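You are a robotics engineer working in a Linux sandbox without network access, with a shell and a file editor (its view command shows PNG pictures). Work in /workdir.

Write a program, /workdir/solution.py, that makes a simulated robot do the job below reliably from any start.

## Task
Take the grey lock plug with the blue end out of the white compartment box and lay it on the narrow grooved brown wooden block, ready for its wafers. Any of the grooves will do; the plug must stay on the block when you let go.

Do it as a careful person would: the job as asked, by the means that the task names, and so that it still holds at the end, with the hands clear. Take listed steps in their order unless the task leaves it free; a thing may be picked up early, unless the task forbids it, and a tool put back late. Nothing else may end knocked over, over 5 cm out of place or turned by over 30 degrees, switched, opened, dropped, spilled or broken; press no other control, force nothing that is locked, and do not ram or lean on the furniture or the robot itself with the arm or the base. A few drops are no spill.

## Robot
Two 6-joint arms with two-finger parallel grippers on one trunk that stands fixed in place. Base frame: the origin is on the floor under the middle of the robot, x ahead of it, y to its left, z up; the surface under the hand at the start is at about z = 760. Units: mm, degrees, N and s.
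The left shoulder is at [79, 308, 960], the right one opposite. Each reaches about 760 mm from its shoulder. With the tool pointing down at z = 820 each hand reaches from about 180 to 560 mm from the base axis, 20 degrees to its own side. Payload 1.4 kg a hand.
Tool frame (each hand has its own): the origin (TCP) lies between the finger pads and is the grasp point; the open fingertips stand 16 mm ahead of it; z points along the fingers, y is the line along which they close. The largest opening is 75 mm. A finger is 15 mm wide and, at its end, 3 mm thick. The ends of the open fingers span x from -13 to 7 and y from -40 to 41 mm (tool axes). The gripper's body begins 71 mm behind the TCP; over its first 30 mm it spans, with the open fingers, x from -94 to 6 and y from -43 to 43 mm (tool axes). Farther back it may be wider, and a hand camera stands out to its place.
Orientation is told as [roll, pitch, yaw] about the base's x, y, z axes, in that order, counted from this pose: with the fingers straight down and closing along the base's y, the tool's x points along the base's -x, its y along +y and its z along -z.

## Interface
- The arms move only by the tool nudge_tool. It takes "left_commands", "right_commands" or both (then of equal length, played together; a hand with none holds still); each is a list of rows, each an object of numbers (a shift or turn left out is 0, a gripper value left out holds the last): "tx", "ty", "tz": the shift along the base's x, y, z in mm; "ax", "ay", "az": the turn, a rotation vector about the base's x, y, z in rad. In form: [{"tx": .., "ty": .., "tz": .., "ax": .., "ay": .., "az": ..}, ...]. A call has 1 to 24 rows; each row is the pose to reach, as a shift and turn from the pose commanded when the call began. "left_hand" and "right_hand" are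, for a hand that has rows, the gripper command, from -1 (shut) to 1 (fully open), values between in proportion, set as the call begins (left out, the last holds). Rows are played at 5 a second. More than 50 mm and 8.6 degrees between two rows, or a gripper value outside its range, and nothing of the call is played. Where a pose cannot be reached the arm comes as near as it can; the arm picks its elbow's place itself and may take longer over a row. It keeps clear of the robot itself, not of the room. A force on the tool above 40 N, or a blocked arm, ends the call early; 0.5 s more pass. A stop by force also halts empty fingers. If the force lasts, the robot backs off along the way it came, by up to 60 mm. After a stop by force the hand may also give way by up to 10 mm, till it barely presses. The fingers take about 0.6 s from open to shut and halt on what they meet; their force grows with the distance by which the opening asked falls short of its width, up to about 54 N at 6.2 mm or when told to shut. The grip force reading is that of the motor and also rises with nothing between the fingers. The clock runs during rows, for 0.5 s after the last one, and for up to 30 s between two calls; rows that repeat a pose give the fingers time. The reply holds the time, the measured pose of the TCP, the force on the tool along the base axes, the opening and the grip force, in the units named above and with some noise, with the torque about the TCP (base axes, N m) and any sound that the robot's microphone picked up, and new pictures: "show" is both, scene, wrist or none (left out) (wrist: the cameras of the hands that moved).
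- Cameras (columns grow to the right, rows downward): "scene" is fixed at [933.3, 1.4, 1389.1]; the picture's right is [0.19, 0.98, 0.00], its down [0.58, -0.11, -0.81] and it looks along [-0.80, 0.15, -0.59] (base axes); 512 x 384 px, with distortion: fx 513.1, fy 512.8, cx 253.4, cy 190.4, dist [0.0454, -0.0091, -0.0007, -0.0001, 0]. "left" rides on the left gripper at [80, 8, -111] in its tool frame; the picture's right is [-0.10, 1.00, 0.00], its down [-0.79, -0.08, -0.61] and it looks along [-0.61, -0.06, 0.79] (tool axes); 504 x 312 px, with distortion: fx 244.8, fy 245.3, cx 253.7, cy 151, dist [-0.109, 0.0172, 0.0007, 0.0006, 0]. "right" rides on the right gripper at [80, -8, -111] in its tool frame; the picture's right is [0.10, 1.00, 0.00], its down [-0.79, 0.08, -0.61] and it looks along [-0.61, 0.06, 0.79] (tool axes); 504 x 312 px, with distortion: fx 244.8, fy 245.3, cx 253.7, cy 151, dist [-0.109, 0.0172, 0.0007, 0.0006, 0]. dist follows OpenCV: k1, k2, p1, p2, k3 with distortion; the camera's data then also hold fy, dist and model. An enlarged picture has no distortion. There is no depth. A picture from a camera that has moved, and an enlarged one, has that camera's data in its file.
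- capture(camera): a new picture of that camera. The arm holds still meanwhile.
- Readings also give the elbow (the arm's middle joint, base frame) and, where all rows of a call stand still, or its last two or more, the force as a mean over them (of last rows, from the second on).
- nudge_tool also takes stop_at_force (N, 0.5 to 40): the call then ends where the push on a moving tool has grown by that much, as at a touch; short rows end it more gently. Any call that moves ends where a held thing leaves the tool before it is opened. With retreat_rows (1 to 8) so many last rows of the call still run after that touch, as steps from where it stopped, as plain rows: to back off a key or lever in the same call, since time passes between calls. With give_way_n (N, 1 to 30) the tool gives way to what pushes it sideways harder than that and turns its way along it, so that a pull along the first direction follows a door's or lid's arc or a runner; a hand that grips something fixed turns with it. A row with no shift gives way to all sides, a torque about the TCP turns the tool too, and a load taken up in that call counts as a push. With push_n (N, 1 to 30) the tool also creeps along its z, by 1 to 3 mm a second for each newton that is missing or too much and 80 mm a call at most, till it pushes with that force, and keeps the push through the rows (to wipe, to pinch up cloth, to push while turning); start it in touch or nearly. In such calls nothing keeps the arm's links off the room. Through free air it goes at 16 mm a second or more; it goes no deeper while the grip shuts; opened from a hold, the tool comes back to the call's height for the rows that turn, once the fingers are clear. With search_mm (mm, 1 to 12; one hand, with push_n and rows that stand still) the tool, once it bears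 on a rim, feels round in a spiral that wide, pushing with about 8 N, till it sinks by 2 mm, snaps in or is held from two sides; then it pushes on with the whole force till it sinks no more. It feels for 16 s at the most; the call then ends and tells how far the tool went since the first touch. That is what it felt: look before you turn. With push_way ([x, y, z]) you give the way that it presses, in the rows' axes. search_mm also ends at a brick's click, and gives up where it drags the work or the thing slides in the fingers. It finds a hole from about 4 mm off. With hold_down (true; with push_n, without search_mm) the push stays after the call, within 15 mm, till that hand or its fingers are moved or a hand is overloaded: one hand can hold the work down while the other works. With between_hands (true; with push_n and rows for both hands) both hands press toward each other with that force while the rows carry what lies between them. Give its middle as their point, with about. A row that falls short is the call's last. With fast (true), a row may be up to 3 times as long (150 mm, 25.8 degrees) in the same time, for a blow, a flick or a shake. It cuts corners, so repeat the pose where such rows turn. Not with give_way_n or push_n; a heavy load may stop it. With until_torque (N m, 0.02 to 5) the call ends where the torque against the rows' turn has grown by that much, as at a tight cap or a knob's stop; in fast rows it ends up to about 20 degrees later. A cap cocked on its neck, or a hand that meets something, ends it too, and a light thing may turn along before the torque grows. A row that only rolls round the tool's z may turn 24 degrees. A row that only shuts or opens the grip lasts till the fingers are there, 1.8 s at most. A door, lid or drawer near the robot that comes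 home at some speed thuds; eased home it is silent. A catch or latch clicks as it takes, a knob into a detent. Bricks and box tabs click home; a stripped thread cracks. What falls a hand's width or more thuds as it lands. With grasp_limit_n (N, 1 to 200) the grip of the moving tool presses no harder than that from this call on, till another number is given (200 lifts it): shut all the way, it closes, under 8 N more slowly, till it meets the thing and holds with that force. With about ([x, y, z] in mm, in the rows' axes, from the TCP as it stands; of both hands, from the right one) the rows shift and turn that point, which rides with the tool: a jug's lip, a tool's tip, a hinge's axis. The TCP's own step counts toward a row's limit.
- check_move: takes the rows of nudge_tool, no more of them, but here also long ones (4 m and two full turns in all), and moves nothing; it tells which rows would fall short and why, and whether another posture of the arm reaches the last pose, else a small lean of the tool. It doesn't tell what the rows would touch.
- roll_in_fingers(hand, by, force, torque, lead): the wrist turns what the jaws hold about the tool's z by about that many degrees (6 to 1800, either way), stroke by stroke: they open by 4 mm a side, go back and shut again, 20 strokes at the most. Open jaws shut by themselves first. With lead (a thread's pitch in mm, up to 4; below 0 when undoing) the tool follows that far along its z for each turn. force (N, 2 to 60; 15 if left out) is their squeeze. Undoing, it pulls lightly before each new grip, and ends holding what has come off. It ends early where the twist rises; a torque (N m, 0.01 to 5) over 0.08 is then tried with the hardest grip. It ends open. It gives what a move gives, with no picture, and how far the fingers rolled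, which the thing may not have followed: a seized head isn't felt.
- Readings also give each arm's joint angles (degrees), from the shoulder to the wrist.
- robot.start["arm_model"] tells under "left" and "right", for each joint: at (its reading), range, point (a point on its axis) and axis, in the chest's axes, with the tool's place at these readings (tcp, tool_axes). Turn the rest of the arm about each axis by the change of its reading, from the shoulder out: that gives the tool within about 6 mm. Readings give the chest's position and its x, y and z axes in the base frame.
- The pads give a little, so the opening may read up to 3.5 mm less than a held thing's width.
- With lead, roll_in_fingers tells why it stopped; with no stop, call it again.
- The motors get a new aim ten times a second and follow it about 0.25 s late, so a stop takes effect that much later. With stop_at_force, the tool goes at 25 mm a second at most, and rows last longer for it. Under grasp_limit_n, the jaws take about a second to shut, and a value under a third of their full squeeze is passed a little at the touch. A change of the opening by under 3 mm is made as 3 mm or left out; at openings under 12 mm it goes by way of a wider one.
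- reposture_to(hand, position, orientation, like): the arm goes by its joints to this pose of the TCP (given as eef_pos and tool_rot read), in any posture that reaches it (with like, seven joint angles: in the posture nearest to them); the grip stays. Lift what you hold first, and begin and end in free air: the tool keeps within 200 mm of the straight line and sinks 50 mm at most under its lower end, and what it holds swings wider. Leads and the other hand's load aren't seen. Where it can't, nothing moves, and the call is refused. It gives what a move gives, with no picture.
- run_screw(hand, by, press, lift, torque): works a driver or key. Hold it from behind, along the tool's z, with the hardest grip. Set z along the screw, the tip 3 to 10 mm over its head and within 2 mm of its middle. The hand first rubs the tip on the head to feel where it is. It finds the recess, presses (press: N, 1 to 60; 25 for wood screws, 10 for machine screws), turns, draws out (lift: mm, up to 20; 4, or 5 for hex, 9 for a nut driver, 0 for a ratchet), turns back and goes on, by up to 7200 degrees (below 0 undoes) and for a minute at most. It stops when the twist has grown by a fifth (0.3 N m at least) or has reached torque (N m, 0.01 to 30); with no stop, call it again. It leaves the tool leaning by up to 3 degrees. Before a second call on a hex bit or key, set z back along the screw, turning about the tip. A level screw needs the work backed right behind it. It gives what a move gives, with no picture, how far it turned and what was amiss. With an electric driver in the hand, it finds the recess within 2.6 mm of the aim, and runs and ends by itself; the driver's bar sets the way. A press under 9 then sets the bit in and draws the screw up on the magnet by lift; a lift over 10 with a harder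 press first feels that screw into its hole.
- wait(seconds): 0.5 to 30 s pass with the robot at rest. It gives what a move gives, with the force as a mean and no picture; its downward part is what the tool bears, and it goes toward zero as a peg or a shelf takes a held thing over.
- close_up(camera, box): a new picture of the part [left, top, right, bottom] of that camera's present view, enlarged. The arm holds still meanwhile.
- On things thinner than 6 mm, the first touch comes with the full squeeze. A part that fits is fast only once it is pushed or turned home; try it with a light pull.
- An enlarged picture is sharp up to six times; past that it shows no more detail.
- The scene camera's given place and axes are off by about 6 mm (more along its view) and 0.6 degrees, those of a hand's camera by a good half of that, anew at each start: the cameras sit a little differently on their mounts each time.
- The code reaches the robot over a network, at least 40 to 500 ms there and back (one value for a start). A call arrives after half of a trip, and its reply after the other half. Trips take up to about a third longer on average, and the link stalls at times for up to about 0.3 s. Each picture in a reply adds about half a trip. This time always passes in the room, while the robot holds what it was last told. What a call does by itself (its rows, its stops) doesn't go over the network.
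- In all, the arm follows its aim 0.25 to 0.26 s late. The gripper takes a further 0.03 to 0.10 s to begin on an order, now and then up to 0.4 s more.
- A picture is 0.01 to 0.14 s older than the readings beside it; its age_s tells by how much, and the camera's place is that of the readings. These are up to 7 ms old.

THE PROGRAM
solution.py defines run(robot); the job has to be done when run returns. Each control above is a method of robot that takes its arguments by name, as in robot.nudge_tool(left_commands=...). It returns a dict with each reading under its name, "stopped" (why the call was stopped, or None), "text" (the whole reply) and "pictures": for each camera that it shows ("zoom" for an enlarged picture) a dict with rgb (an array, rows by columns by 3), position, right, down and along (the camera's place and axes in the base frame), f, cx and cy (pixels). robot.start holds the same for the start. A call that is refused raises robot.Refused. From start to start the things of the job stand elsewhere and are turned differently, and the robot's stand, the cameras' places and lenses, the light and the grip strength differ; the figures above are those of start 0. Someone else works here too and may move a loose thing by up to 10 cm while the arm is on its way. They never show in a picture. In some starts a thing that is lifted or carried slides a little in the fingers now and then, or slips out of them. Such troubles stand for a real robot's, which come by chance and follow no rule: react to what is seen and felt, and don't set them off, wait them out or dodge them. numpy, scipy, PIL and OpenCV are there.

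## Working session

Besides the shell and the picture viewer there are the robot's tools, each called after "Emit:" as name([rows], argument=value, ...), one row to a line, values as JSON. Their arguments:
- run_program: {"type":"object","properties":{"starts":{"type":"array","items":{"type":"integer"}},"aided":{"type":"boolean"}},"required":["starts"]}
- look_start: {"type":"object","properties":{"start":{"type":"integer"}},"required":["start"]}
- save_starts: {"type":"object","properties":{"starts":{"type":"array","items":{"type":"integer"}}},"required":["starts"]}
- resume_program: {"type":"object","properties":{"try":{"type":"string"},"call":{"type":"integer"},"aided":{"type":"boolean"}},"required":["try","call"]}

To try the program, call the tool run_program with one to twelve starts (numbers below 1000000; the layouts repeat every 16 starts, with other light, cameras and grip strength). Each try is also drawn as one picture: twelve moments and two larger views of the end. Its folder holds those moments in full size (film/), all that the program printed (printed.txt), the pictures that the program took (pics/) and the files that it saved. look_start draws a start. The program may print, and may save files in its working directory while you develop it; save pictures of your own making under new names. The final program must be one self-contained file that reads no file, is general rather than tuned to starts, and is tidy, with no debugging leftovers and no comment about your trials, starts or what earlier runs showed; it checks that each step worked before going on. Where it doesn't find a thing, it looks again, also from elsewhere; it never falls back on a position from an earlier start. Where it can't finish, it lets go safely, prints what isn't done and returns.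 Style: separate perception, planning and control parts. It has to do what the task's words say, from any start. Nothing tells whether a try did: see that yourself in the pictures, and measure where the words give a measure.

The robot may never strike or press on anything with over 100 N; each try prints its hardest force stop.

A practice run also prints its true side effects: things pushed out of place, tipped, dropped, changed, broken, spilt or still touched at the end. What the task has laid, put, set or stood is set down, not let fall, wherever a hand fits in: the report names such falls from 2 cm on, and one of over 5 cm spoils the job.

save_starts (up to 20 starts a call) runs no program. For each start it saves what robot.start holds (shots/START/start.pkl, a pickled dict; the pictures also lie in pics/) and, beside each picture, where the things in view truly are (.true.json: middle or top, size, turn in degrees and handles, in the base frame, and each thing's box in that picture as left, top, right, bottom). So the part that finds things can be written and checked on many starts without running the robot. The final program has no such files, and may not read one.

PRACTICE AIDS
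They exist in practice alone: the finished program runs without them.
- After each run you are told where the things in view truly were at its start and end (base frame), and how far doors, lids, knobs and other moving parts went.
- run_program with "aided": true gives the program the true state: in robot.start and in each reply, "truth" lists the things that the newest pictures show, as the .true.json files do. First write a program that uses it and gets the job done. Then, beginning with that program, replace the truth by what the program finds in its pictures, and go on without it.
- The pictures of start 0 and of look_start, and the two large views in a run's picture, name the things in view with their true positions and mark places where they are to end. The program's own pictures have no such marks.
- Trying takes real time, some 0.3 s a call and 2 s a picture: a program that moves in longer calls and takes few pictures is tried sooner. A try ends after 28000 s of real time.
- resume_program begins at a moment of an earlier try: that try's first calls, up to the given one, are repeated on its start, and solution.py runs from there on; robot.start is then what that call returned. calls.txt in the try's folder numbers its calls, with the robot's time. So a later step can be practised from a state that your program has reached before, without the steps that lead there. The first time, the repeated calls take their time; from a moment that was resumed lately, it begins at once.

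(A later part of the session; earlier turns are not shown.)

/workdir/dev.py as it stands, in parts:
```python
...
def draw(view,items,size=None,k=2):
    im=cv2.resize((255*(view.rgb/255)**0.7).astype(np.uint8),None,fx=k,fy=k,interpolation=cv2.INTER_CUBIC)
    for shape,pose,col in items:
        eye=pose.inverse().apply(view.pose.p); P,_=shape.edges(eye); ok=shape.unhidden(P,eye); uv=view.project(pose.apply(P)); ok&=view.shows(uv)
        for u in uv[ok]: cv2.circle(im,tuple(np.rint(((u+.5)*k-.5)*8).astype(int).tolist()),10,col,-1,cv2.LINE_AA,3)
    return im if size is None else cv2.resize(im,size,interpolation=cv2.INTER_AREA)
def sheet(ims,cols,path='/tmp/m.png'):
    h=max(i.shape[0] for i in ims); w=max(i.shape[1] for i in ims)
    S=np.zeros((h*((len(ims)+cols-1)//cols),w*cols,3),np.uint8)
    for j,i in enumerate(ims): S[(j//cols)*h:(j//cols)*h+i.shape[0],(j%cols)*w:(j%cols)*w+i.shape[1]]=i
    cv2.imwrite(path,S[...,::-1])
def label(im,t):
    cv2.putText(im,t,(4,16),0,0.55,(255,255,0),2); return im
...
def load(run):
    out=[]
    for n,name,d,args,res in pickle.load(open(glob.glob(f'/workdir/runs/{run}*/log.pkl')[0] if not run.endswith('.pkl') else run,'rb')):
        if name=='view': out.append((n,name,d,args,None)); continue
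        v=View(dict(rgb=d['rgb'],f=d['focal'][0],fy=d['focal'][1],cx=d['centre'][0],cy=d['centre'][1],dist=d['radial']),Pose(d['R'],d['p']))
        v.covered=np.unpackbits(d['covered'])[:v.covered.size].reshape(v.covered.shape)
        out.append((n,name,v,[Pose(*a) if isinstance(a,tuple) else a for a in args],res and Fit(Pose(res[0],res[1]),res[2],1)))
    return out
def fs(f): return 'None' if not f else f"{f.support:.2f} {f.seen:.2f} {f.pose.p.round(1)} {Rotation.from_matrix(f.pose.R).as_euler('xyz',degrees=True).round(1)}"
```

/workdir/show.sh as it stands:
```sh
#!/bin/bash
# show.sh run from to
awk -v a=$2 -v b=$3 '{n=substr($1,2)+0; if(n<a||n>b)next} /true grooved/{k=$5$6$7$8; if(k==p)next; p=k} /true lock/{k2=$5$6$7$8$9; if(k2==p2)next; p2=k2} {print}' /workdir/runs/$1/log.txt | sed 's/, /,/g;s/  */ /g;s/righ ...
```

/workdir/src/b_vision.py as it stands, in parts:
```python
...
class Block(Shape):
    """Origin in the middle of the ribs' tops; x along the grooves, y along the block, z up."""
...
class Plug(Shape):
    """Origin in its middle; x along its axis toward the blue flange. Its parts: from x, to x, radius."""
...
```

```bash
cd /workdir && cat > /tmp/v1.py <<'E'
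exec(open('/workdir/dev.py').read())
L=load('019_start42')
ims=[]
for n,k,v,a,f in L:
    if k in('held_plug_in','block') and n in (50,51,76,77,99,100):
        im=draw(v,[(Plug(slots_at=0) if k!='block' else Block(),f.pose,(255,0,0))],size=(660,408))
        ims.append(label(im,f'{n} {fs(f)}'))
sheet(ims,2)
E
python /tmp/v1.py; ./show.sh 019_start42 92 106 | grep -v "held_plug\|chk"; grep fingers runs/019_start42/log.txt
```

```text
[92] mv r n=5 d=[0.5,-0.4,-18.3] -> [383.7,-34.6,798.2] [0.8,-8.1,85.1] F[0.4,-0.3,2.2] o=32.2 g=50.1 
[92] lay miss [-0.7,0.6,-6.7]
[93] mv r n=3 d=[0.0,0.0,-7.0] -> [384.1,-34.1,794.7] [0.6,-8.3,85.2] F[-0.8,-0.7,1.8] o=32.2 g=49.9 
[94] mv r n=3 d=[0.0,0.0,-7.0] -> [384.3,-33.9,794.3] [0.5,-8.3,85.2] F[2.1,1.0,6.1] o=32.2 g=50.4 
[95] mv r n=3 d=[0.0,0.0,-7.0] -> [384.1,-33.2,793.9] [0.5,-8.4,85.2] F[-1.1,-0.4,8.0] o=32.2 g=49.8 
[96] mv r n=3 d=[0.0,0.0,-7.0] -> [386.4,-31.7,789.2] [0.1,-8.7,85.2] F[-3.5,-3.9,9.7] o=32.2 g=50.1 
[97] mv r n=3 d=[0.0,0.0,-7.0] -> [387.3,-32.1,789.0] [0.0,-8.8,85.2] F[-1.0,-0.3,12.9] o=32.2 g=49.8 
[98] mv r n=2 d=[0.0,0.0,25.8] -> [387.1,-31.8,790.2] [0.0,-8.8,85.2] F[0.2,0.5,2.0] o=32.2 g=50.2 
[99] held [-4.9,-0.0,14.9] [-168.0,0.0,90.0]
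[100] block fit 0.65 0.76 [383.9,-56.8,777.5] [1.6,-1.9,174.8]
[100] lay miss down [-1.9,1.1,0.2]
[101] mv r n=3 d=[0.0,0.0,0.0] {'': 0.33333333333333326} -> [385.2,-33.5,788.8] [0.3,-8.6,85.1] F[-0.3,0.6,0.8] o=50.2 g=0.0 
[102] mv r n=4 d=[5.2,4.7,45.0] -> [383.9,-33.3,822.4] [0.6,-8.3,85.2] F[0.3,1.3,-2.7] o=50.2 g=0.0 
[103] plug fit 0.68 1.00 [386.3,-27.1,777.8] [1.2,-0.7,172.7]
[104] block fit 0.74 0.64 [383.5,-58.3,780.5] [2.5,-1.1,174.4]
[105] mv r n=4 d=[0.0,0.0,28.1] -> [383.6,-33.4,851.9] [0.7,-8.3,85.2] F[-2.0,-1.9,-3.4] o=50.2 g=0.1 
[106] mv r n=5 d=[0.0,0.0,48.1] -> [384.3,-33.6,897.1] [0.7,-8.3,85.2] F[-0.3,-0.1,-2.0] o=50.2 g=0.0 
[7] fingers fit 0.87 0.94 [-4.4, -3.0, -1.3] [-0.1, -0.0, 0.3]
[10] fingers fit 0.87 0.94 [-4.4, -3.0, -1.3] [-0.1, 0.0, 0.2]
```

View /tmp/m.png

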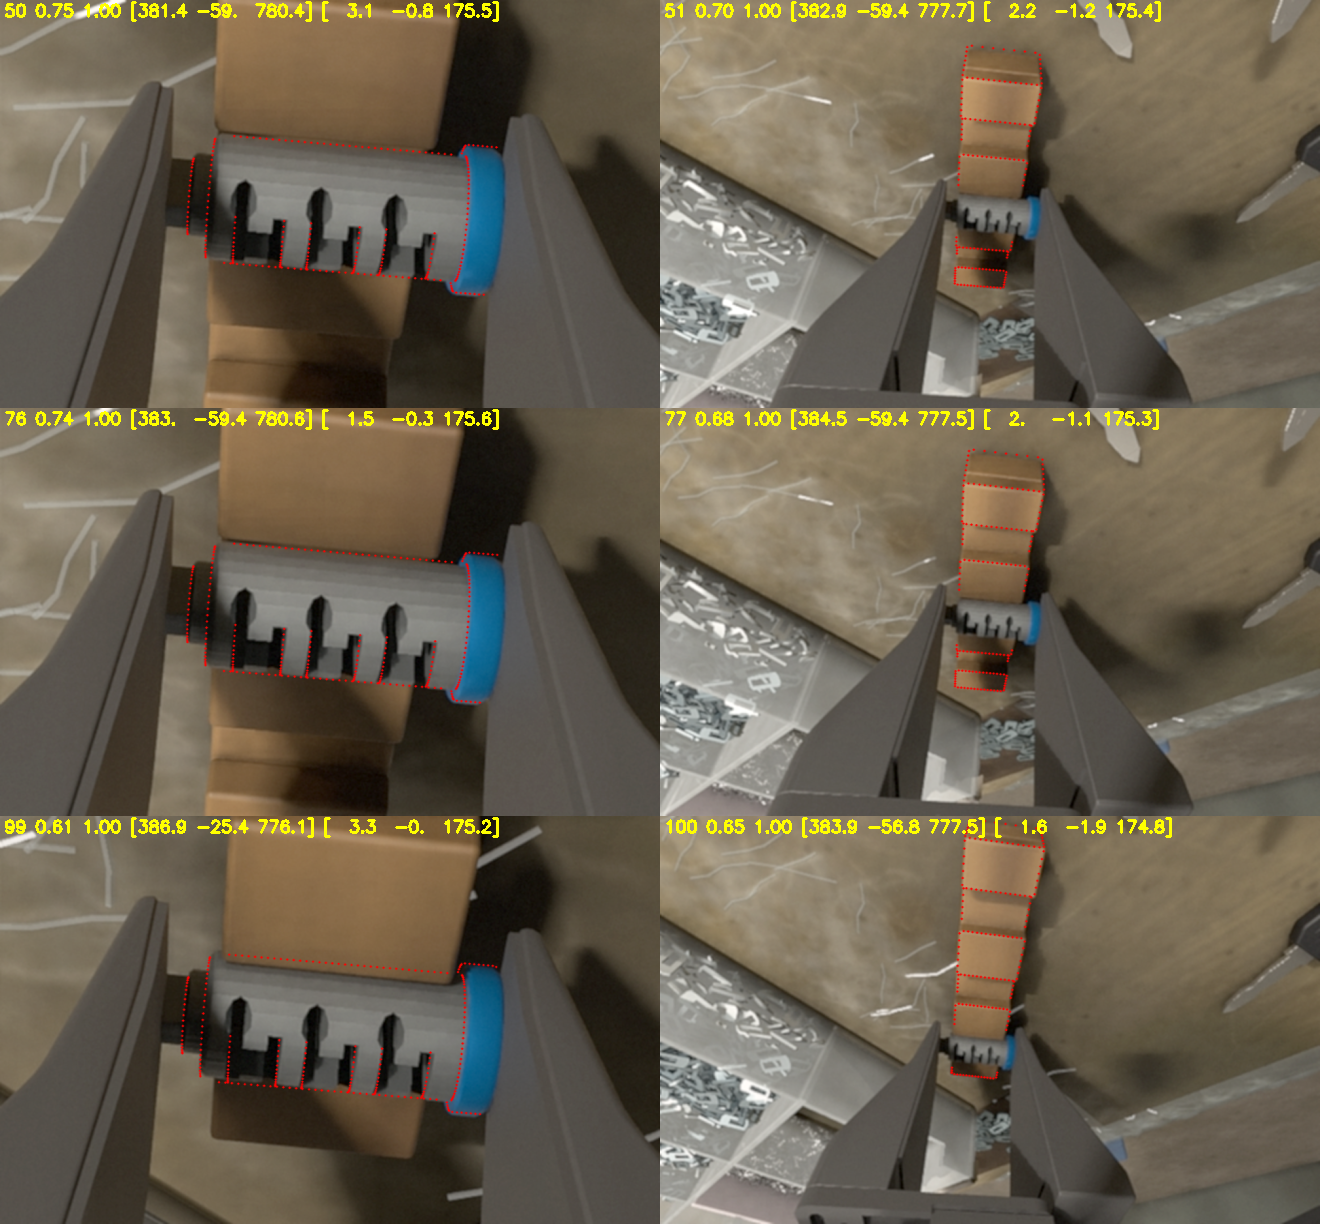

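```bash
cd /workdir && cat > /tmp/bias.py <<'E'
import re,glob,numpy as np,sys
rows=[]
for f in sorted(sum([glob.glob(f'/workdir/runs/{r}_start*/log.txt') for r in sys.argv[1:]],[])):
    pose=None
    for l in open(f):
        m=re.search(r'mv r n=(\d+) d=(\[.*?\]) (.*?)-> (\[.*?\]) (\[.*?\])',l)
        if m: pose=np.array(eval(m.group(4))); yaw=eval(m.group(5))[2]; n+=1 if 'n' in dir() else 0
        elif 'lay miss down' in l:
            post=np.array(eval(l[l.index('down')+5:])); h=np.radians(yaw); H=np.array([[np.cos(h),np.sin(h),0],[-np.sin(h),np.cos(h),0],[0,0,1]])
            pre2=pre-H@(pose-p1)
            o=pose[:2]-(79,-308); tw=(yaw-np.degrees(np.arctan2(o[1],o[0]))+180)%360-180
            print(f[14:25],f'twist {tw:.0f} probes {n-1} aim',pre,'moved',(H@(pose-p1)).round(1),'pre',pre2.round(1),'post',post)
            if post[2]>-2: rows.append(np.r_[pre2,post])
        elif 'lay miss' in l: pre=np.array(eval(l[l.index('miss')+5:])); p1=pose; n=0
        if 'n' not in dir(): n=0
rows=np.array(rows); print(rows.mean(0).round(2),rows.std(0).round(2))
E
sed -i 's/^rows=\[\]/rows=[];n=0/' /tmp/bias.py; python /tmp/bias.py 018 019
```

```text
018_start24 twist -92 probes 2 aim [ 0.3 -0.3 -9.8] moved [-0.2  0.2 -8.7] pre [ 0.5 -0.5 -1.1] post [ 0.3 -1.5 -1. ]
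018_start28 twist -19 probes 3 aim [-0.4  0.8 -7.9] moved [ 0.7  0.  -9.8] pre [-1.1  0.8  1.9] post [-0.7  0.6  1.5]
018_start30 twist -3 probes 2 aim [-0.9 -0.4 -7.7] moved [-0.6  0.3 -7.4] pre [-0.3 -0.7 -0.3] post [-0.6 -1.1 -0.9]
018_start40 twist -92 probes 3 aim [ 0.6 -0.5 -6.5] moved [ 0.7  1.5 -5.6] pre [-0.1 -2.  -0.9] post [-0.5 -2.4  0.2]
018_start44 twist -18 probes 3 aim [ 0.5  0.8 -8.1] moved [ 1.4  0.2 -9.9] pre [-0.9  0.6  1.8] post [-1.5  0.2  1.8]
018_start46 twist -3 probes 3 aim [-0.1 -0.6 -7.9] moved [ 0.5 -0.4 -8.3] pre [-0.6 -0.2  0.4] post [-0.9  0.7 -0.6]
019_start32 twist 83 probes 2 aim [ 0.6 -1.1 -8.4] moved [ 0.2 -0.3 -9.1] pre [ 0.4 -0.8  0.7] post [-0.7  1.5 -0. ]
019_start34 twist -74 probes 2 aim [-0.8  0.4 -7.6] moved [-0.2  1.4 -7.3] pre [-0.6 -1.  -0.3] post [-1.2 -3.   0.1]
019_start34 twist -74 probes 2 aim [-0.4 -0.9 -7.6] moved [-0.7 -0.6 -7.4] pre [ 0.3 -0.3 -0.2] post [-1.4 -2.4  0.3]
019_start35 twist 74 probes 3 aim [ 0.2 -0.5 -7.7] moved [ 0.4 -0.5 -7.9] pre [-0.2 -0.   0.2] post [-0.6 -0.8  0.1]
019_start36 twist 68 probes 3 aim [ 0.2 -0.2 -9.2] moved [ 0.4 -0.8 -9.5] pre [-0.2  0.6  0.3] post [-1.8 -0.7  0.3]
019_start37 twist -102 probes 2 aim [ 0.5 -0.7 -7.8] moved [ 0.6  0.  -7.1] pre [-0.1 -0.7 -0.7] post [-0.7 -2.3  0.2]
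019_start38 twist -44 probes 3 aim [-0.2 -0.3 -7.7] moved [ 2.   0.9 -9. ] pre [-2.2 -1.2  1.3] post [-1.5 -0.4  1.7]
019_start39 twist -82 probes 2 aim [ 0.5  0.8 -8.5] moved [ 0.6  1.  -7.7] pre [-0.1 -0.2 -0.8] post [-0.8 -2.8  0.1]
019_start41 twist -8 probes 2 aim [ 0.3 -0.  -8.2] moved [ 1.3  0.3 -7. ] pre [-1.  -0.3 -1.2] post [-0.2  0.9 -1.2]
019_start42 twist 47 probes 4 aim [ 0.6 -0.1 -9.4] moved [ 2.5 -1.7 -7.3] pre [-1.9  1.6 -2.1] post [-0.5 -0.4 -2.8]
019_start42 twist 47 probes 3 aim [ 0.8 -0.2 -6.5] moved [ 2.2 -0.6 -4.1] pre [-1.4  0.4 -2.4] post [ 0.2 -0.7 -3.1]
019_start42 twist 47 probes 4 aim [ 0.5  0.6 -9.8] moved [ 1.3 -1.2 -7.7] pre [-0.8  1.8 -2.1] post [-0.1 -0.2 -2.9]
019_start42 twist 43 probes 5 aim [-0.7  0.6 -6.7] moved [ 3.1 -3.2 -8. ] pre [-3.8  3.8  1.3] post [-1.9  1.1  0.2]
019_start43 twist -56 probes 2 aim [-0.9  0.3 -8.8] moved [-0.4  0.3 -8.3] pre [-0.5 -0.  -0.5] post [-0.7  1.4  0.1]
[-0.61 -0.13  0.11 -0.91 -0.65  0.17] [1.01 1.18 0.97 0.56 1.5  0.83]
```

```bash
cd /workdir && ./show.sh 019_start39 36 53 | grep -v "held\|chk"; ./show.sh 019_start34 36 56 | grep -v "held\|chk"
```

```text
[36] block fit 0.73 0.88 [310.5,-42.6,778.5] [1.2,1.0,55.9]
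[38] mv r n=4 d=[-0.9,0.6,-32.5] -> [311.4,-37.9,821.3] [0.3,-11.2,-34.2] F[-0.4,0.8,2.3] o=32.3 g=55.6 
[40] block fit 0.77 0.70 [311.7,-43.0,778.0] [0.7,1.1,56.0]
[41] mv r n=5 d=[-1.0,-1.9,-22.7] -> [310.1,-39.2,797.2] [-1.1,-10.8,-33.2] F[0.5,0.8,2.7] o=32.3 g=55.4 
[42] mv r n=7 d=[0.6,-1.2,1.9] -> [309.8,-40.8,799.6] [-1.1,-10.8,-33.0] F[-0.1,0.0,1.3] o=32.3 g=56.1 
[42] lay miss [0.5,0.8,-8.5]
[43] mv r n=3 d=[0.0,0.0,-7.0] -> [309.8,-41.2,793.5] [-1.3,-10.8,-33.0] F[-0.2,0.2,1.7] o=32.3 g=56.1 
[44] mv r n=3 d=[0.0,0.0,-7.0] -> [310.9,-39.9,791.5] [-0.9,-10.9,-33.0] F[-0.8,-0.2,3.9] o=32.3 g=56.5 
[45] mv r n=1 d=[0.0,0.0,5.9] -> [310.8,-40.3,791.9] [-1.0,-10.8,-33.0] F[-1.2,-0.3,0.6] o=32.1 g=56.3 
[47] block fit 0.73 0.81 [309.7,-44.9,779.0] [1.4,1.6,57.2]
[47] lay miss down [-0.8,-2.8,0.1]
[48] mv r n=3 d=[0.0,0.0,0.0] {'': 0.33333333333333326} -> [311.2,-40.9,791.8] [-1.0,-10.8,-33.1] F[-0.9,-0.2,1.0] o=50.2 g=0.1 
[49] mv r n=4 d=[4.6,5.3,45.0] -> [311.6,-41.3,828.1] [-0.7,-10.9,-33.2] F[-0.8,-0.2,-2.4] o=50.2 g=0.0 
[50] plug fit 0.73 1.00 [312.1,-42.3,778.7] [1.1,-1.6,55.0]
[51] block fit 0.75 0.82 [309.5,-45.4,779.3] [1.3,0.7,57.2]
[52] mv r n=3 d=[0.0,0.0,21.8] -> [312.1,-40.9,850.5] [-0.7,-10.9,-33.1] F[-0.3,-0.3,-3.0] o=50.2 g=0.1 
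[53] mv r n=5 d=[0.0,0.0,49.5] -> [312.0,-39.7,898.1] [-0.8,-10.8,-33.0] F[-0.1,-0.4,-3.6] o=50.2 g=0.0 
[36] block fit 0.67 0.70 [355.3,-113.7,779.7] [-0.4,-2.6,52.8]
[37] mv r n=5 d=[-3.4,-0.9,-18.3] -> [353.2,-110.9,802.6] [3.9,-12.6,-38.0] F[-0.4,-0.3,2.3] o=32.0 g=59.5 
[38] mv r n=7 d=[-1.1,0.5,-2.2] -> [352.5,-111.2,800.0] [2.7,-12.0,-37.8] F[-3.3,-1.5,2.2] o=32.0 g=60.1 
[38] lay miss [-0.8,0.4,-7.6]
[39] mv r n=3 d=[0.0,0.0,-7.0] -> [353.1,-110.1,793.5] [2.8,-12.0,-37.7] F[-0.1,0.0,0.9] o=32.0 g=59.9 
[40] mv r n=3 d=[0.0,0.0,-7.0] -> [353.2,-109.8,792.1] [2.8,-12.0,-37.7] F[-0.1,0.6,4.8] o=32.0 g=60.2 
[41] mv r n=1 d=[0.0,0.0,6.1] -> [353.2,-110.0,792.7] [2.8,-12.0,-37.7] F[1.3,1.3,2.2] o=32.0 g=59.6 
[43] block fit 0.64 0.81 [353.7,-113.9,780.2] [-0.3,-4.8,53.2]
[43] lay miss down [-1.2,-3.0,0.1]
[44] mv r n=3 d=[5.7,4.1,32.0] -> [353.9,-109.5,815.8] [3.2,-12.0,-37.8] F[-0.4,-1.1,-2.6] o=32.0 g=59.9 
[46] block fit 0.67 0.76 [355.7,-113.5,780.2] [-0.7,-3.3,53.0]
[47] mv r n=5 d=[-1.3,-1.2,-15.2] -> [356.5,-108.0,809.9] [4.4,-12.4,-38.1] F[0.1,0.0,1.5] o=32.0 g=60.7 
[48] mv r n=6 d=[-3.9,-2.3,-9.2] -> [353.4,-109.8,800.3] [3.7,-12.4,-37.9] F[-0.2,0.3,2.9] o=32.0 g=60.6 
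[48] lay miss [-0.4,-0.9,-7.6]
[49] mv r n=3 d=[0.0,0.0,-7.0] -> [352.4,-109.7,793.0] [3.7,-12.4,-37.8] F[0.3,-0.8,1.4] o=32.0 g=59.7 
[50] mv r n=3 d=[0.0,0.0,-7.0] -> [352.4,-109.8,792.1] [3.7,-12.4,-37.8] F[-2.4,-1.2,6.5] o=32.0 g=60.1 
[51] mv r n=1 d=[0.0,0.0,5.8] -> [352.5,-109.8,792.9] [3.7,-12.4,-37.8] F[0.1,0.6,2.1] o=32.0 g=59.9 
[53] block fit 0.64 0.81 [352.9,-113.1,780.7] [0.1,-3.8,53.2]
[53] lay miss down [-1.4,-2.4,0.3]
[54] mv r n=3 d=[0.0,0.0,0.0] {'': 0.33333333333333326} -> [353.0,-109.3,791.7] [3.8,-12.5,-37.8] F[-0.3,-0.9,0.7] o=50.0 g=0.0 
[55] mv r n=4 d=[5.7,4.1,45.0] -> [354.5,-109.2,827.1] [4.0,-12.6,-37.9] F[1.0,0.1,-2.7] o=50.0 g=0.1 
[56] plug fit 0.74 1.00 [358.8,-110.0,780.3] [0.2,-5.4,52.6]
```

```bash
cd /workdir && ls && wc -l src/*.py && cat build.sh && cat src/g_job.py
```

```text
build.sh
dev.py
hook.py
kin.py
mont.py
pics
runs
shots
show.sh
solution.py
src
src_side
src_v16
start0
summ.sh
   89 src/a_geometry.py
  303 src/b_vision.py
  199 src/c_detect.py
  111 src/d_cameras.py
  135 src/e_plan.py
  111 src/f_control.py
  272 src/g_job.py
 1220 total
#!/bin/bash
cd /workdir; cat src/*.py > solution.py
[ "$1" = final ] || cat hook.py >> solution.py
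python -c "import ast;ast.parse(open('/workdir/solution.py').read())" && wc -l solution.py
# ---------------------------------------------------------------------------
# The job
# ---------------------------------------------------------------------------

ROUNDS = 10
GRASP_OPENING = 41.0
RELEASE_OPENING = 50.0
LIFT = 58.0                # takes the plug just over the box's wall
CLEAR_Z = 900.0


class Job:
    def __init__(self, robot):
        self.robot = robot
        self.scene = Camera(robot, "scene")
        self.plug = self.block = None   # where they were last seen
        self.held = None                # the plug's pose in the tool frame
        self.taken_at = None
        self.failed_ways = []
        self.safe_z = TRAVEL_Z
        self.choose_arm()

    # -- getting ready ------------------------------------------------------

    def choose_arm(self):
        self.plug, self.block = look_for(PLUG, self.scene), look_for(BLOCK, self.scene)
        working, idle = arms_for([thing.p for thing in (self.plug, self.block) if thing is not None])
        self.arm, self.idle = Arm(self.robot, working), Arm(self.robot, idle)
        self.eye = HandCamera(self.robot, self.arm)

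    def make_room(self):
        shoulder, pose = SHOULDERS[self.idle.side], self.idle.pose
        if pose.p[1] / shoulder[1] < 1.1:
            self.idle.move(Pose(pose.R, shoulder * (1, 1.25, 1) + (190, 0, 15)), 40.0)

    def calibrate(self):
        if self.arm.opening < FULL_OPENING - 1:
            self.arm.set_opening(FULL_OPENING, 5)
        for pose in survey(self.arm.side):
            if self.eye.calibrate():
                return
            self.travel_to(pose)
        raise DeadEnd("the hand's camera can't make out the fingers")

    # -- moving about and looking -------------------------------------------

    def travel_to(self, goal):
        self.arm.rise_to(self.safe_z)
        self.arm.move(goal, 30.0 if self.held is None else 18.0)

    def hover_over(self, goal):
        self.travel_to(Pose(goal.R, (*goal.p[:2], self.safe_z)))

    def in_front_of(self, target):
        """What hides a part of the thing, besides the hand itself."""
        plug = self.plug if self.held is None else self.arm.pose @ self.held
        return [] if target is PLUG or plug is None else [plug.apply(Plug().hull())]

    def sees(self, target):
        """Looks for a thing with the hand's camera, and notes its place if it is in view."""
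        now = look_for(target, self.eye, getattr(self, target.name), self.in_front_of(target))
        if now is not None:
            setattr(self, target.name, now)
        return now is not None

    def find(self, target):
        """Searches from here, then where the scene camera or memory suggests, then all over the bench."""
        if self.sees(target):
            return
        for _ in range(2):
            for pose in survey(self.arm.side, (look_for(target, self.scene), getattr(self, target.name))):
                if self.arm.reaches([pose]):
                    self.travel_to(pose)
                    if self.sees(target):
                        return
        raise DeadEnd(f"the {target.name} is nowhere to be seen")

    def look_again(self, target, limit):
        """Updates a thing's place from the hand's camera; it must still be about where it was."""
        before = getattr(self, target.name)
        if not self.sees(target):
            raise Setback(f"lost sight of the {target.name}")
        now = getattr(self, target.name)
        if np.linalg.norm((now.p - before.p)[:2]) > limit or abs(wrap(now.heading - before.heading)) > 20:
            raise Setback(f"the {target.name} has moved")

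    def glance_at(self, target):
        """Refines a thing's place from close by, where it may well be hidden."""
        before = getattr(self, target.name)
        now = look_at(target, self.eye, before.p, before, self.in_front_of(target))
        if now is not None and np.linalg.norm(now.p - before.p) < 8:
            setattr(self, target.name, now)

    def choose(self, target, options, tool_for):
        """The best way to come at a thing: in reach, not one that has failed, and with a free view."""
        def drawbacks(option):
            return self.failed_ways.count(option.way), trunk_hides_work(tool_for(option), self.eye.mount.p)

        option = first_in_reach(self.arm, sorted(options, key=drawbacks), tool_for)
        note('grip ' if target is PLUG else 'seat ', option)
        if option is None:
            raise Setback(f"the {target.name} is out of reach")
        return option

    def close_in(self, target, goal_now, heights):
        """Comes down in stages, each only once the hand is seen to be over the goal."""
        limit = 35.0
        for height in heights:
            for _ in range(4):
                self.look_again(target, limit)
                goal, limit = goal_now(), 15.0
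                miss = self.arm.miss(goal)
                if np.hypot(*miss[:2]) < 5 and self.arm.pose.angle_to(goal) < 4:
                    break
                self.arm.move(goal.shifted(-UP * miss[2]))
            else:
                raise Setback(f"the hand doesn't get over the {target.name}")
            if not self.arm.reaches([goal]):
                raise Setback(f"the {target.name} is out of reach")
            self.arm.move(goal.shifted(UP * height), 12.0)

    # -- the steps ----------------------------------------------------------

    def plug_is_seated(self):
        """Tells from the plug's place as just seen, and from a fresh look at the block if that is near."""
        if np.linalg.norm(self.plug.p - self.block.p) < 160:
            self.sees(BLOCK)
        return lies_in_groove(self.plug, self.block)

    def pick_up(self):
        arm = self.arm
        grip = self.choose(PLUG, grips(), lambda grip: grip.tool_for(self.plug))

        def goal_now():
            return grip.tool_for(self.plug)

        self.hover_over(goal_now())
        if arm.opening > FULL_OPENING - 1:
            self.eye.calibrate()
        arm.set_opening(GRASP_OPENING)
        self.close_in(PLUG, goal_now, (45.0, 22.0))
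        self.glance_at(PLUG)
        self.failed_ways.append(grip.way)
        arm.lower_to(goal_now().shifted(UP * 22), (3.0, 2.5, 10.0), 4)
        arm.move(goal_now().shifted(UP * 3), 5.0)
        note('first miss', arm.miss(goal_now()))
        arm.lower_to(goal_now().shifted(UP * 3), (2.0, 2.0, 3.5), 4)
        touch = arm.touch_down(12.0)
        if touch is None:
            raise Setback("the fingers found nothing to rest on beside the plug")
        error = touch - goal_now().p[2]
        note('touch error', error)
        if error > 5:
            raise Setback("something is in the way of the fingers")
        self.plug = self.plug.shifted(UP * error)
        note('grasp miss', arm.miss(goal_now()))
        self.taken_at = arm.pose
        arm.set_opening(0.0, 5)
        if not self.grips_plug():
            arm.set_opening(GRASP_OPENING)
            raise Setback("the fingers missed the plug")
        self.failed_ways.pop()
        held = arm.pose.inverse() @ self.plug
        along = np.array([0.0, np.sign(held.R[1, 0]), 0.0])
        self.held = Pose(np.column_stack([along] * 3), held.p * (1, 0, 1)).rolled_like(held)
        note('held', self.held)
        self.safe_z = min(arm.pose.p[2] + LIFT, TRAVEL_Z)
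        arm.rise_to(self.safe_z)

    def grips_plug(self):
        return 28.0 < self.arm.opening < 36.0

    def check_hold(self):
        """Follows the plug where it has slid in the fingers."""
        if not self.grips_plug():
            raise Setback("the plug slipped out")
        view = self.eye.close_up(self.arm.pose.apply(self.held.p), 20.0)
        fit = held_plug_in(view, self.arm.pose @ self.held)
        if fit:
            place = self.arm.pose.inverse().apply(fit.pose.p)
            has_slid = np.linalg.norm(place - self.held.p) > 2.5
            self.held = Pose(self.held.R, place if has_slid else (place + self.held.p) / 2)
        note('held', self.held)

    def lay_down(self):
        arm = self.arm
        self.check_hold()
        seat = self.choose(BLOCK, seats(), lambda seat: seat.tool_for(self.block, self.held))

        def goal_now(height=0.0):
            return seat.tool_for(self.block, self.held).shifted(UP * height)

        self.hover_over(goal_now())
        self.check_hold()
        self.close_in(BLOCK, goal_now, (22.0,))
        self.failed_ways.append(seat.way)
        for _ in range(3):
            self.check_hold()
            self.look_again(BLOCK, 15.0)
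            arm.lower_to(goal_now(8.0), (1.0, 1.3, 2.0))
            note('lay miss', arm.miss(goal_now()))
            arm.touch_down(16.0, press_to=goal_now(1.5).p[2])
            self.check_hold()
            self.glance_at(BLOCK)
            note('lay miss down', arm.miss(goal_now()))
            if (np.abs(arm.miss(goal_now())) < (3.0, 3.0, 2.5)).all():
                break
            arm.rise_to(arm.pose.p[2] + 22)
        else:
            raise Setback("the plug doesn't get into the groove")
        self.failed_ways.pop()
        self.plug = seat.plug_on(self.block)
        self.let_go(RELEASE_OPENING)

    def let_go(self, opening):
        self.held, self.safe_z = None, TRAVEL_Z
        self.arm.set_opening(opening)
        self.arm.rise_to(self.arm.pose.p[2] + 35)

    def recover(self):
        if self.held is not None and not self.grips_plug():
            self.plug = self.arm.pose @ self.held
            self.plug = self.plug.shifted(UP * (Plug.REST_Z - self.plug.p[2]))
            self.held, self.safe_z = None, TRAVEL_Z
            self.arm.set_opening(GRASP_OPENING)
        self.arm.rise_to(self.safe_z)

    def do(self):
        self.make_room()
        self.calibrate()
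        for target in (BLOCK, PLUG):
            if getattr(self, target.name) is None:
                self.find(target)
        setback = None
        for _ in range(ROUNDS):
            try:
                if setback is not None:
                    self.recover()
                    self.find(PLUG if self.held is None else BLOCK)
                    if self.held is None and self.plug_is_seated():
                        return
                if self.held is None:
                    self.pick_up()
                self.lay_down()
                if self.sees(PLUG) and self.plug_is_seated():
                    return
                raise Setback("the plug doesn't lie in a groove")
            except Setback as trouble:
                note('SETBACK', trouble)
                setback = trouble
        raise DeadEnd(setback)

    def withdraw(self):
        """Leaves the hand empty and clear; a plug that it still holds goes back where it came from."""
        self.recover()
        if self.held is not None:
            self.hover_over(self.taken_at)
            self.arm.move(self.taken_at.shifted(UP * 6), 8.0)
            self.arm.touch_down(15.0)
            self.let_go(GRASP_OPENING)
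        self.arm.rise_to(CLEAR_Z)


def run(robot):
    job = Job(robot)
    for step, trouble in ((job.do, "The plug has not been laid on the block"), (job.withdraw, "The hand is not clear")):
        try:
            step()
        except (Setback, DeadEnd, robot.Refused) as setback:
            print(f"{trouble}: {setback}.")
```

```bash
cd /workdir && cat src/e_plan.py src/f_control.py
```

```text
# ---------------------------------------------------------------------------
# Planning
# ---------------------------------------------------------------------------

SHOULDERS = {"left": np.array([79.0, 308.0, 960.0]), "right": np.array([79.0, -308.0, 960.0])}
EASY_REACH = 550.0         # from the shoulder, with the fingers down
MAX_TWIST = 125.0          # of the wrist, either way from pointing straight out
TRAVEL_Z = 850.0           # the fingertips clear the box's walls
TRUNK_X, TRUNK_Z = 160.0, 856.0   # the upper front edge of the beam that carries the arms

# The plug is held by its two ends, so that the fingers straddle the block and can set it right down.
# The fingers' backs slant, so the hand leans toward its camera to fit between the box's walls.
LEAN = 12.0
GRIP_POINT = np.array([-1.0, 0.0, 13.5])   # where the plug's axis is to meet the pads, in the tool frame
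SEAT_X = 1.3                               # the plug lies off the block's middle so that the flange overhangs


def arms_for(places):
    """The working arm and the idle one: the right works unless that is a stretch and the left is nearer."""
    right, left = (max([np.linalg.norm((place - SHOULDERS[side])[:2]) for place in places], default=0.0)
                   for side in ("right", "left"))
    return ("right", "left") if right < max(left, EASY_REACH) else ("left", "right")


def hand_heading(tool):
    """The direction, seen from above, in which the hand's camera looks."""
    return wrap(tool.heading + 180.0)


def twist(side, tool):
    return wrap(hand_heading(tool) - bearing(tool.p - SHOULDERS[side]))


def attitude(heading, lean):
    return about_z(heading) @ about_y(-lean) @ FINGERS_DOWN


def path(side, start, goal, step):
    """Poses along a straight line, eased at both ends, with the wrist turning through its middle."""
    outward = [bearing(pose.p - SHOULDERS[side]) for pose in (start, goal)]
    turn = twist(side, goal) - twist(side, start) + wrap(outward[1] - outward[0])
    unturned = Pose(about_z(-turn) @ goal.R, goal.p)
    length = max(np.linalg.norm(goal.p - start.p) / step, (abs(turn) + start.angle_to(unturned)) / 6.5)
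    shares = np.linspace(0, 1, int(1.2 * length) + 2)[1:]
    shares -= 0.2 * np.sin(2 * np.pi * shares) / (2 * np.pi)
    between = [start.toward(unturned, share) for share in shares]
    return [Pose(about_z(turn * share) @ pose.R, pose.p) for share, pose in zip(shares, between)]


@dataclass
class Grip:
    """A way to take the lying plug: from which side the camera looks, and how the hand leans."""

    side: float
    lean: float
    pitch: float

    @property
    def way(self):
        return "grip", self.side

    def tool_for(self, plug):
        R = plug.R @ about_y(self.pitch) @ attitude(self.side, self.lean)
        return Pose(R, plug.p - R @ GRIP_POINT)


@dataclass
class Seat:
    """A way to lay the plug: which groove, which way round, and how far off level the hand may hold it."""

    groove: float
    flipped: bool
    pitch: float
    roll: float

    @property
    def way(self):
        return "seat", self.groove

    def plug_on(self, block):
        R = about_z(180.0 * self.flipped)
        return block @ Pose(R, R @ (SEAT_X, 0.0, 0.0) + (0.0, self.groove, Plug.BODY[2] - Block.GROOVE_DEPTH))

    def tool_for(self, block, held):
        return self.plug_on(block) @ Pose(about_y(self.pitch) @ about_x(self.roll), np.zeros(3)) @ held.inverse()


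def grips():
    tilts = ((LEAN, 0), (LEAN, -3), (LEAN, 3), (LEAN, -6), (LEAN, 6), (LEAN + 10, 0), (LEAN + 10, -6), (LEAN + 10, 6))
    return [Grip(side, lean, pitch) for lean, pitch in tilts for side in (-90, 90)]


def seats():
    tilts = ((0, 0), (0, -8), (0, 8), (4, 0), (-4, 0), (0, -15), (0, 15), (6, -12), (6, 12), (-6, -12), (-6, 12))
    return [Seat(groove, flipped, pitch, roll) for pitch, roll in tilts
            for groove in (0.0, -Block.PITCH, Block.PITCH) for flipped in (False, True)]


def trunk_hides_work(tool, lens):
    """Whether the trunk stands between the hand's camera, at lens in the tool frame, and what lies before the tips."""
    work, eye = tool.apply(GRIP_POINT) + 25.0 * unit(tool.R[:, 0] * (1, 1, 0)), tool.apply(lens)
    return bool(work[0] + (eye[0] - work[0]) * (TRUNK_Z - work[2]) / (eye[2] - work[2]) < TRUNK_X + 5.0)


def first_in_reach(arm, options, tool_for):
    """The first option whose pose the arm reaches from above, with room to spare if any has that."""
    posed = [(option, tool_for(option)) for option in options]
    for spare in (12.0, 4.0, 0.0):
        for option, tool in posed:
            if abs(twist(arm.side, tool)) > MAX_TWIST - 2 * spare:
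                continue
            outward = unit((tool.p - SHOULDERS[arm.side]) * (1, 1, 0))
            shifts = (UP * (TRAVEL_Z - tool.p[2]), outward * spare, (-spare, 0.0, 0.0))
            if arm.reaches([tool.shifted(shift) for shift in shifts]):
                return option
    return None


def viewpoint(side, place, height=890.0):
    """A pose from which the hand's camera looks down on this place, ahead of the fingers."""
    outward = unit((place - SHOULDERS[side]) * (1, 1, 0))
    distance = np.clip(np.linalg.norm((place - SHOULDERS[side])[:2]) + 15, 290, 430)
    position = SHOULDERS[side] + outward * distance
    return Pose(attitude(bearing(outward), 5.0), (max(position[0], 250.0), position[1], height))


def survey(side, hints=()):
    """Viewpoints for a search: round the poses where the thing may be, then over the whole bench."""
    places = [hint.p + (x, y, 0) for x, y in ((0, 0), (50, 40), (-40, -50)) for hint in hints if hint is not None]
    sign = np.sign(SHOULDERS[side][1])
    places += [np.array([x, y * sign, BENCH_Z]) for x, y in
               ((300, -60), (420, 0), (460, 150), (420, 330), (280, 300), (280, 120))]
    return [viewpoint(side, place) for place in places]


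# ---------------------------------------------------------------------------
# Control
# ---------------------------------------------------------------------------

FULL_OPENING = 75.0
RUN_UP = 24.0
PROBE_STEP = 7.0
BLOCKED_FORCE = 14.0


class Setback(Exception):
    """A step didn't work, but may next time."""


class DeadEnd(Exception):
    """The job can't go on."""


def tool_pose(reply, side):
    turn = Rotation.from_euler("xyz", reply[f"{side}_tool_rot"], degrees=True).as_matrix()
    return Pose(turn @ FINGERS_DOWN, reply[f"{side}_eef_pos"])


class Arm:
    """One arm. Every move is told as the way from the measured pose, which cancels sag and friction."""

    def __init__(self, robot, side):
        self.robot, self.side = robot, side
        self.sank = False
        self._read(robot.start)

    def _read(self, reply):
        self.pose = tool_pose(reply, self.side)
        self.opening = reply[f"{self.side}_opening"]
        self.force = np.array(reply[f"{self.side}_force"], float)

    def _rows(self, poses):
        steps = [np.r_[pose.p - self.pose.p, rotation_vector(pose.R @ self.pose.R.T)] for pose in poses]
        names = ("tx", "ty", "tz", "ax", "ay", "az")
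        return {f"{self.side}_commands": [dict(zip(names, step.tolist())) for step in steps]}

    def _play(self, poses, **options):
        height = self.pose.p[2]
        reply = self.robot.nudge_tool(**self._rows(poses), **options)
        self._read(reply)
        if abs(self.pose.p[2] - height) > 2:
            self.sank = self.pose.p[2] < height
        if reply["stopped"]:
            raise Setback(f"the arm was stopped ({reply['stopped']})")

    def reaches(self, poses):
        lead_in = path(self.side, self.pose, poses[0], 100.0)[3:-1:4]
        return "fall short" not in self.robot.check_move(**self._rows(lead_in + poses))["text"]

    def move(self, goal, step=30.0):
        for _ in range(3):
            poses = path(self.side, self.pose, goal, step)
            self._play(poses[:24])
            if len(poses) <= 24:
                break

    def miss(self, goal):
        """How far the goal is off: along the hand's heading, across it, and up."""
        return (goal.p - self.pose.p) @ about_z(hand_heading(goal))

    def lower_to(self, goal, tolerance, tries=6):
        """Comes down on the goal. Small steps make the joints stick and jump, so each try starts from above."""
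        for _ in range(tries):
            if (np.abs(self.miss(goal)) <= tolerance).all() and self.pose.angle_to(goal) < 1.5:
                return
            if self.force[2] > BLOCKED_FORCE:
                raise Setback("something is in the way of the hand")
            R = goal.R if self.pose.angle_to(goal) > 1.0 else self.pose.R
            above = Pose(R, goal.p + UP * RUN_UP)
            self._play(path(self.side, self.pose, above, 12.0)[-20:]
                       + [Pose(R, goal.p + UP * RUN_UP * share) for share in (1.0, 0.6, 0.25, 0.0)])

    def touch_down(self, most, press_to=np.inf):
        """Sinks gently till the tool stalls, and gives that height, or None if it met nothing.

        Above the height press_to it presses a little harder before it takes a stall for the end.
        """
        top, asked, stalls = self.pose.p[2], 0.0, 0
        while top - self.pose.p[2] < most:
            before = self.pose.p[2]
            self.move(self.pose.shifted(-UP * PROBE_STEP), 4.0)
            asked += PROBE_STEP
            touch = self.pose.p[2]
            if before - touch < 0.3 * PROBE_STEP:
                stalls += 1
                if touch < press_to or stalls == 3:
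                    self.move(self.pose.shifted(UP * (asked - (top - touch))))
                    return touch
        return None

    def rise_to(self, z):
        """Goes straight up. After sinking it first takes up the joints' friction, which would draw the hand in."""
        for _ in range(4):
            start, rise = self.pose, z - self.pose.p[2]
            if rise < 4:
                return
            if self.sank:
                outward = unit((start.p - SHOULDERS[self.side]) * (1, 1, 0))
                tilt = rotation(np.cross(outward, UP) * np.radians(1.8))
                start = Pose(tilt @ start.R, start.p + 7.0 * outward + 10.0 * UP)
            self._play([start] + path(self.side, start, start.shifted(UP * rise), 15.0))

    def set_opening(self, opening, rows=3):
        self._play([self.pose] * rows, **{f"{self.side}_hand": 2 * opening / FULL_OPENING - 1})
```

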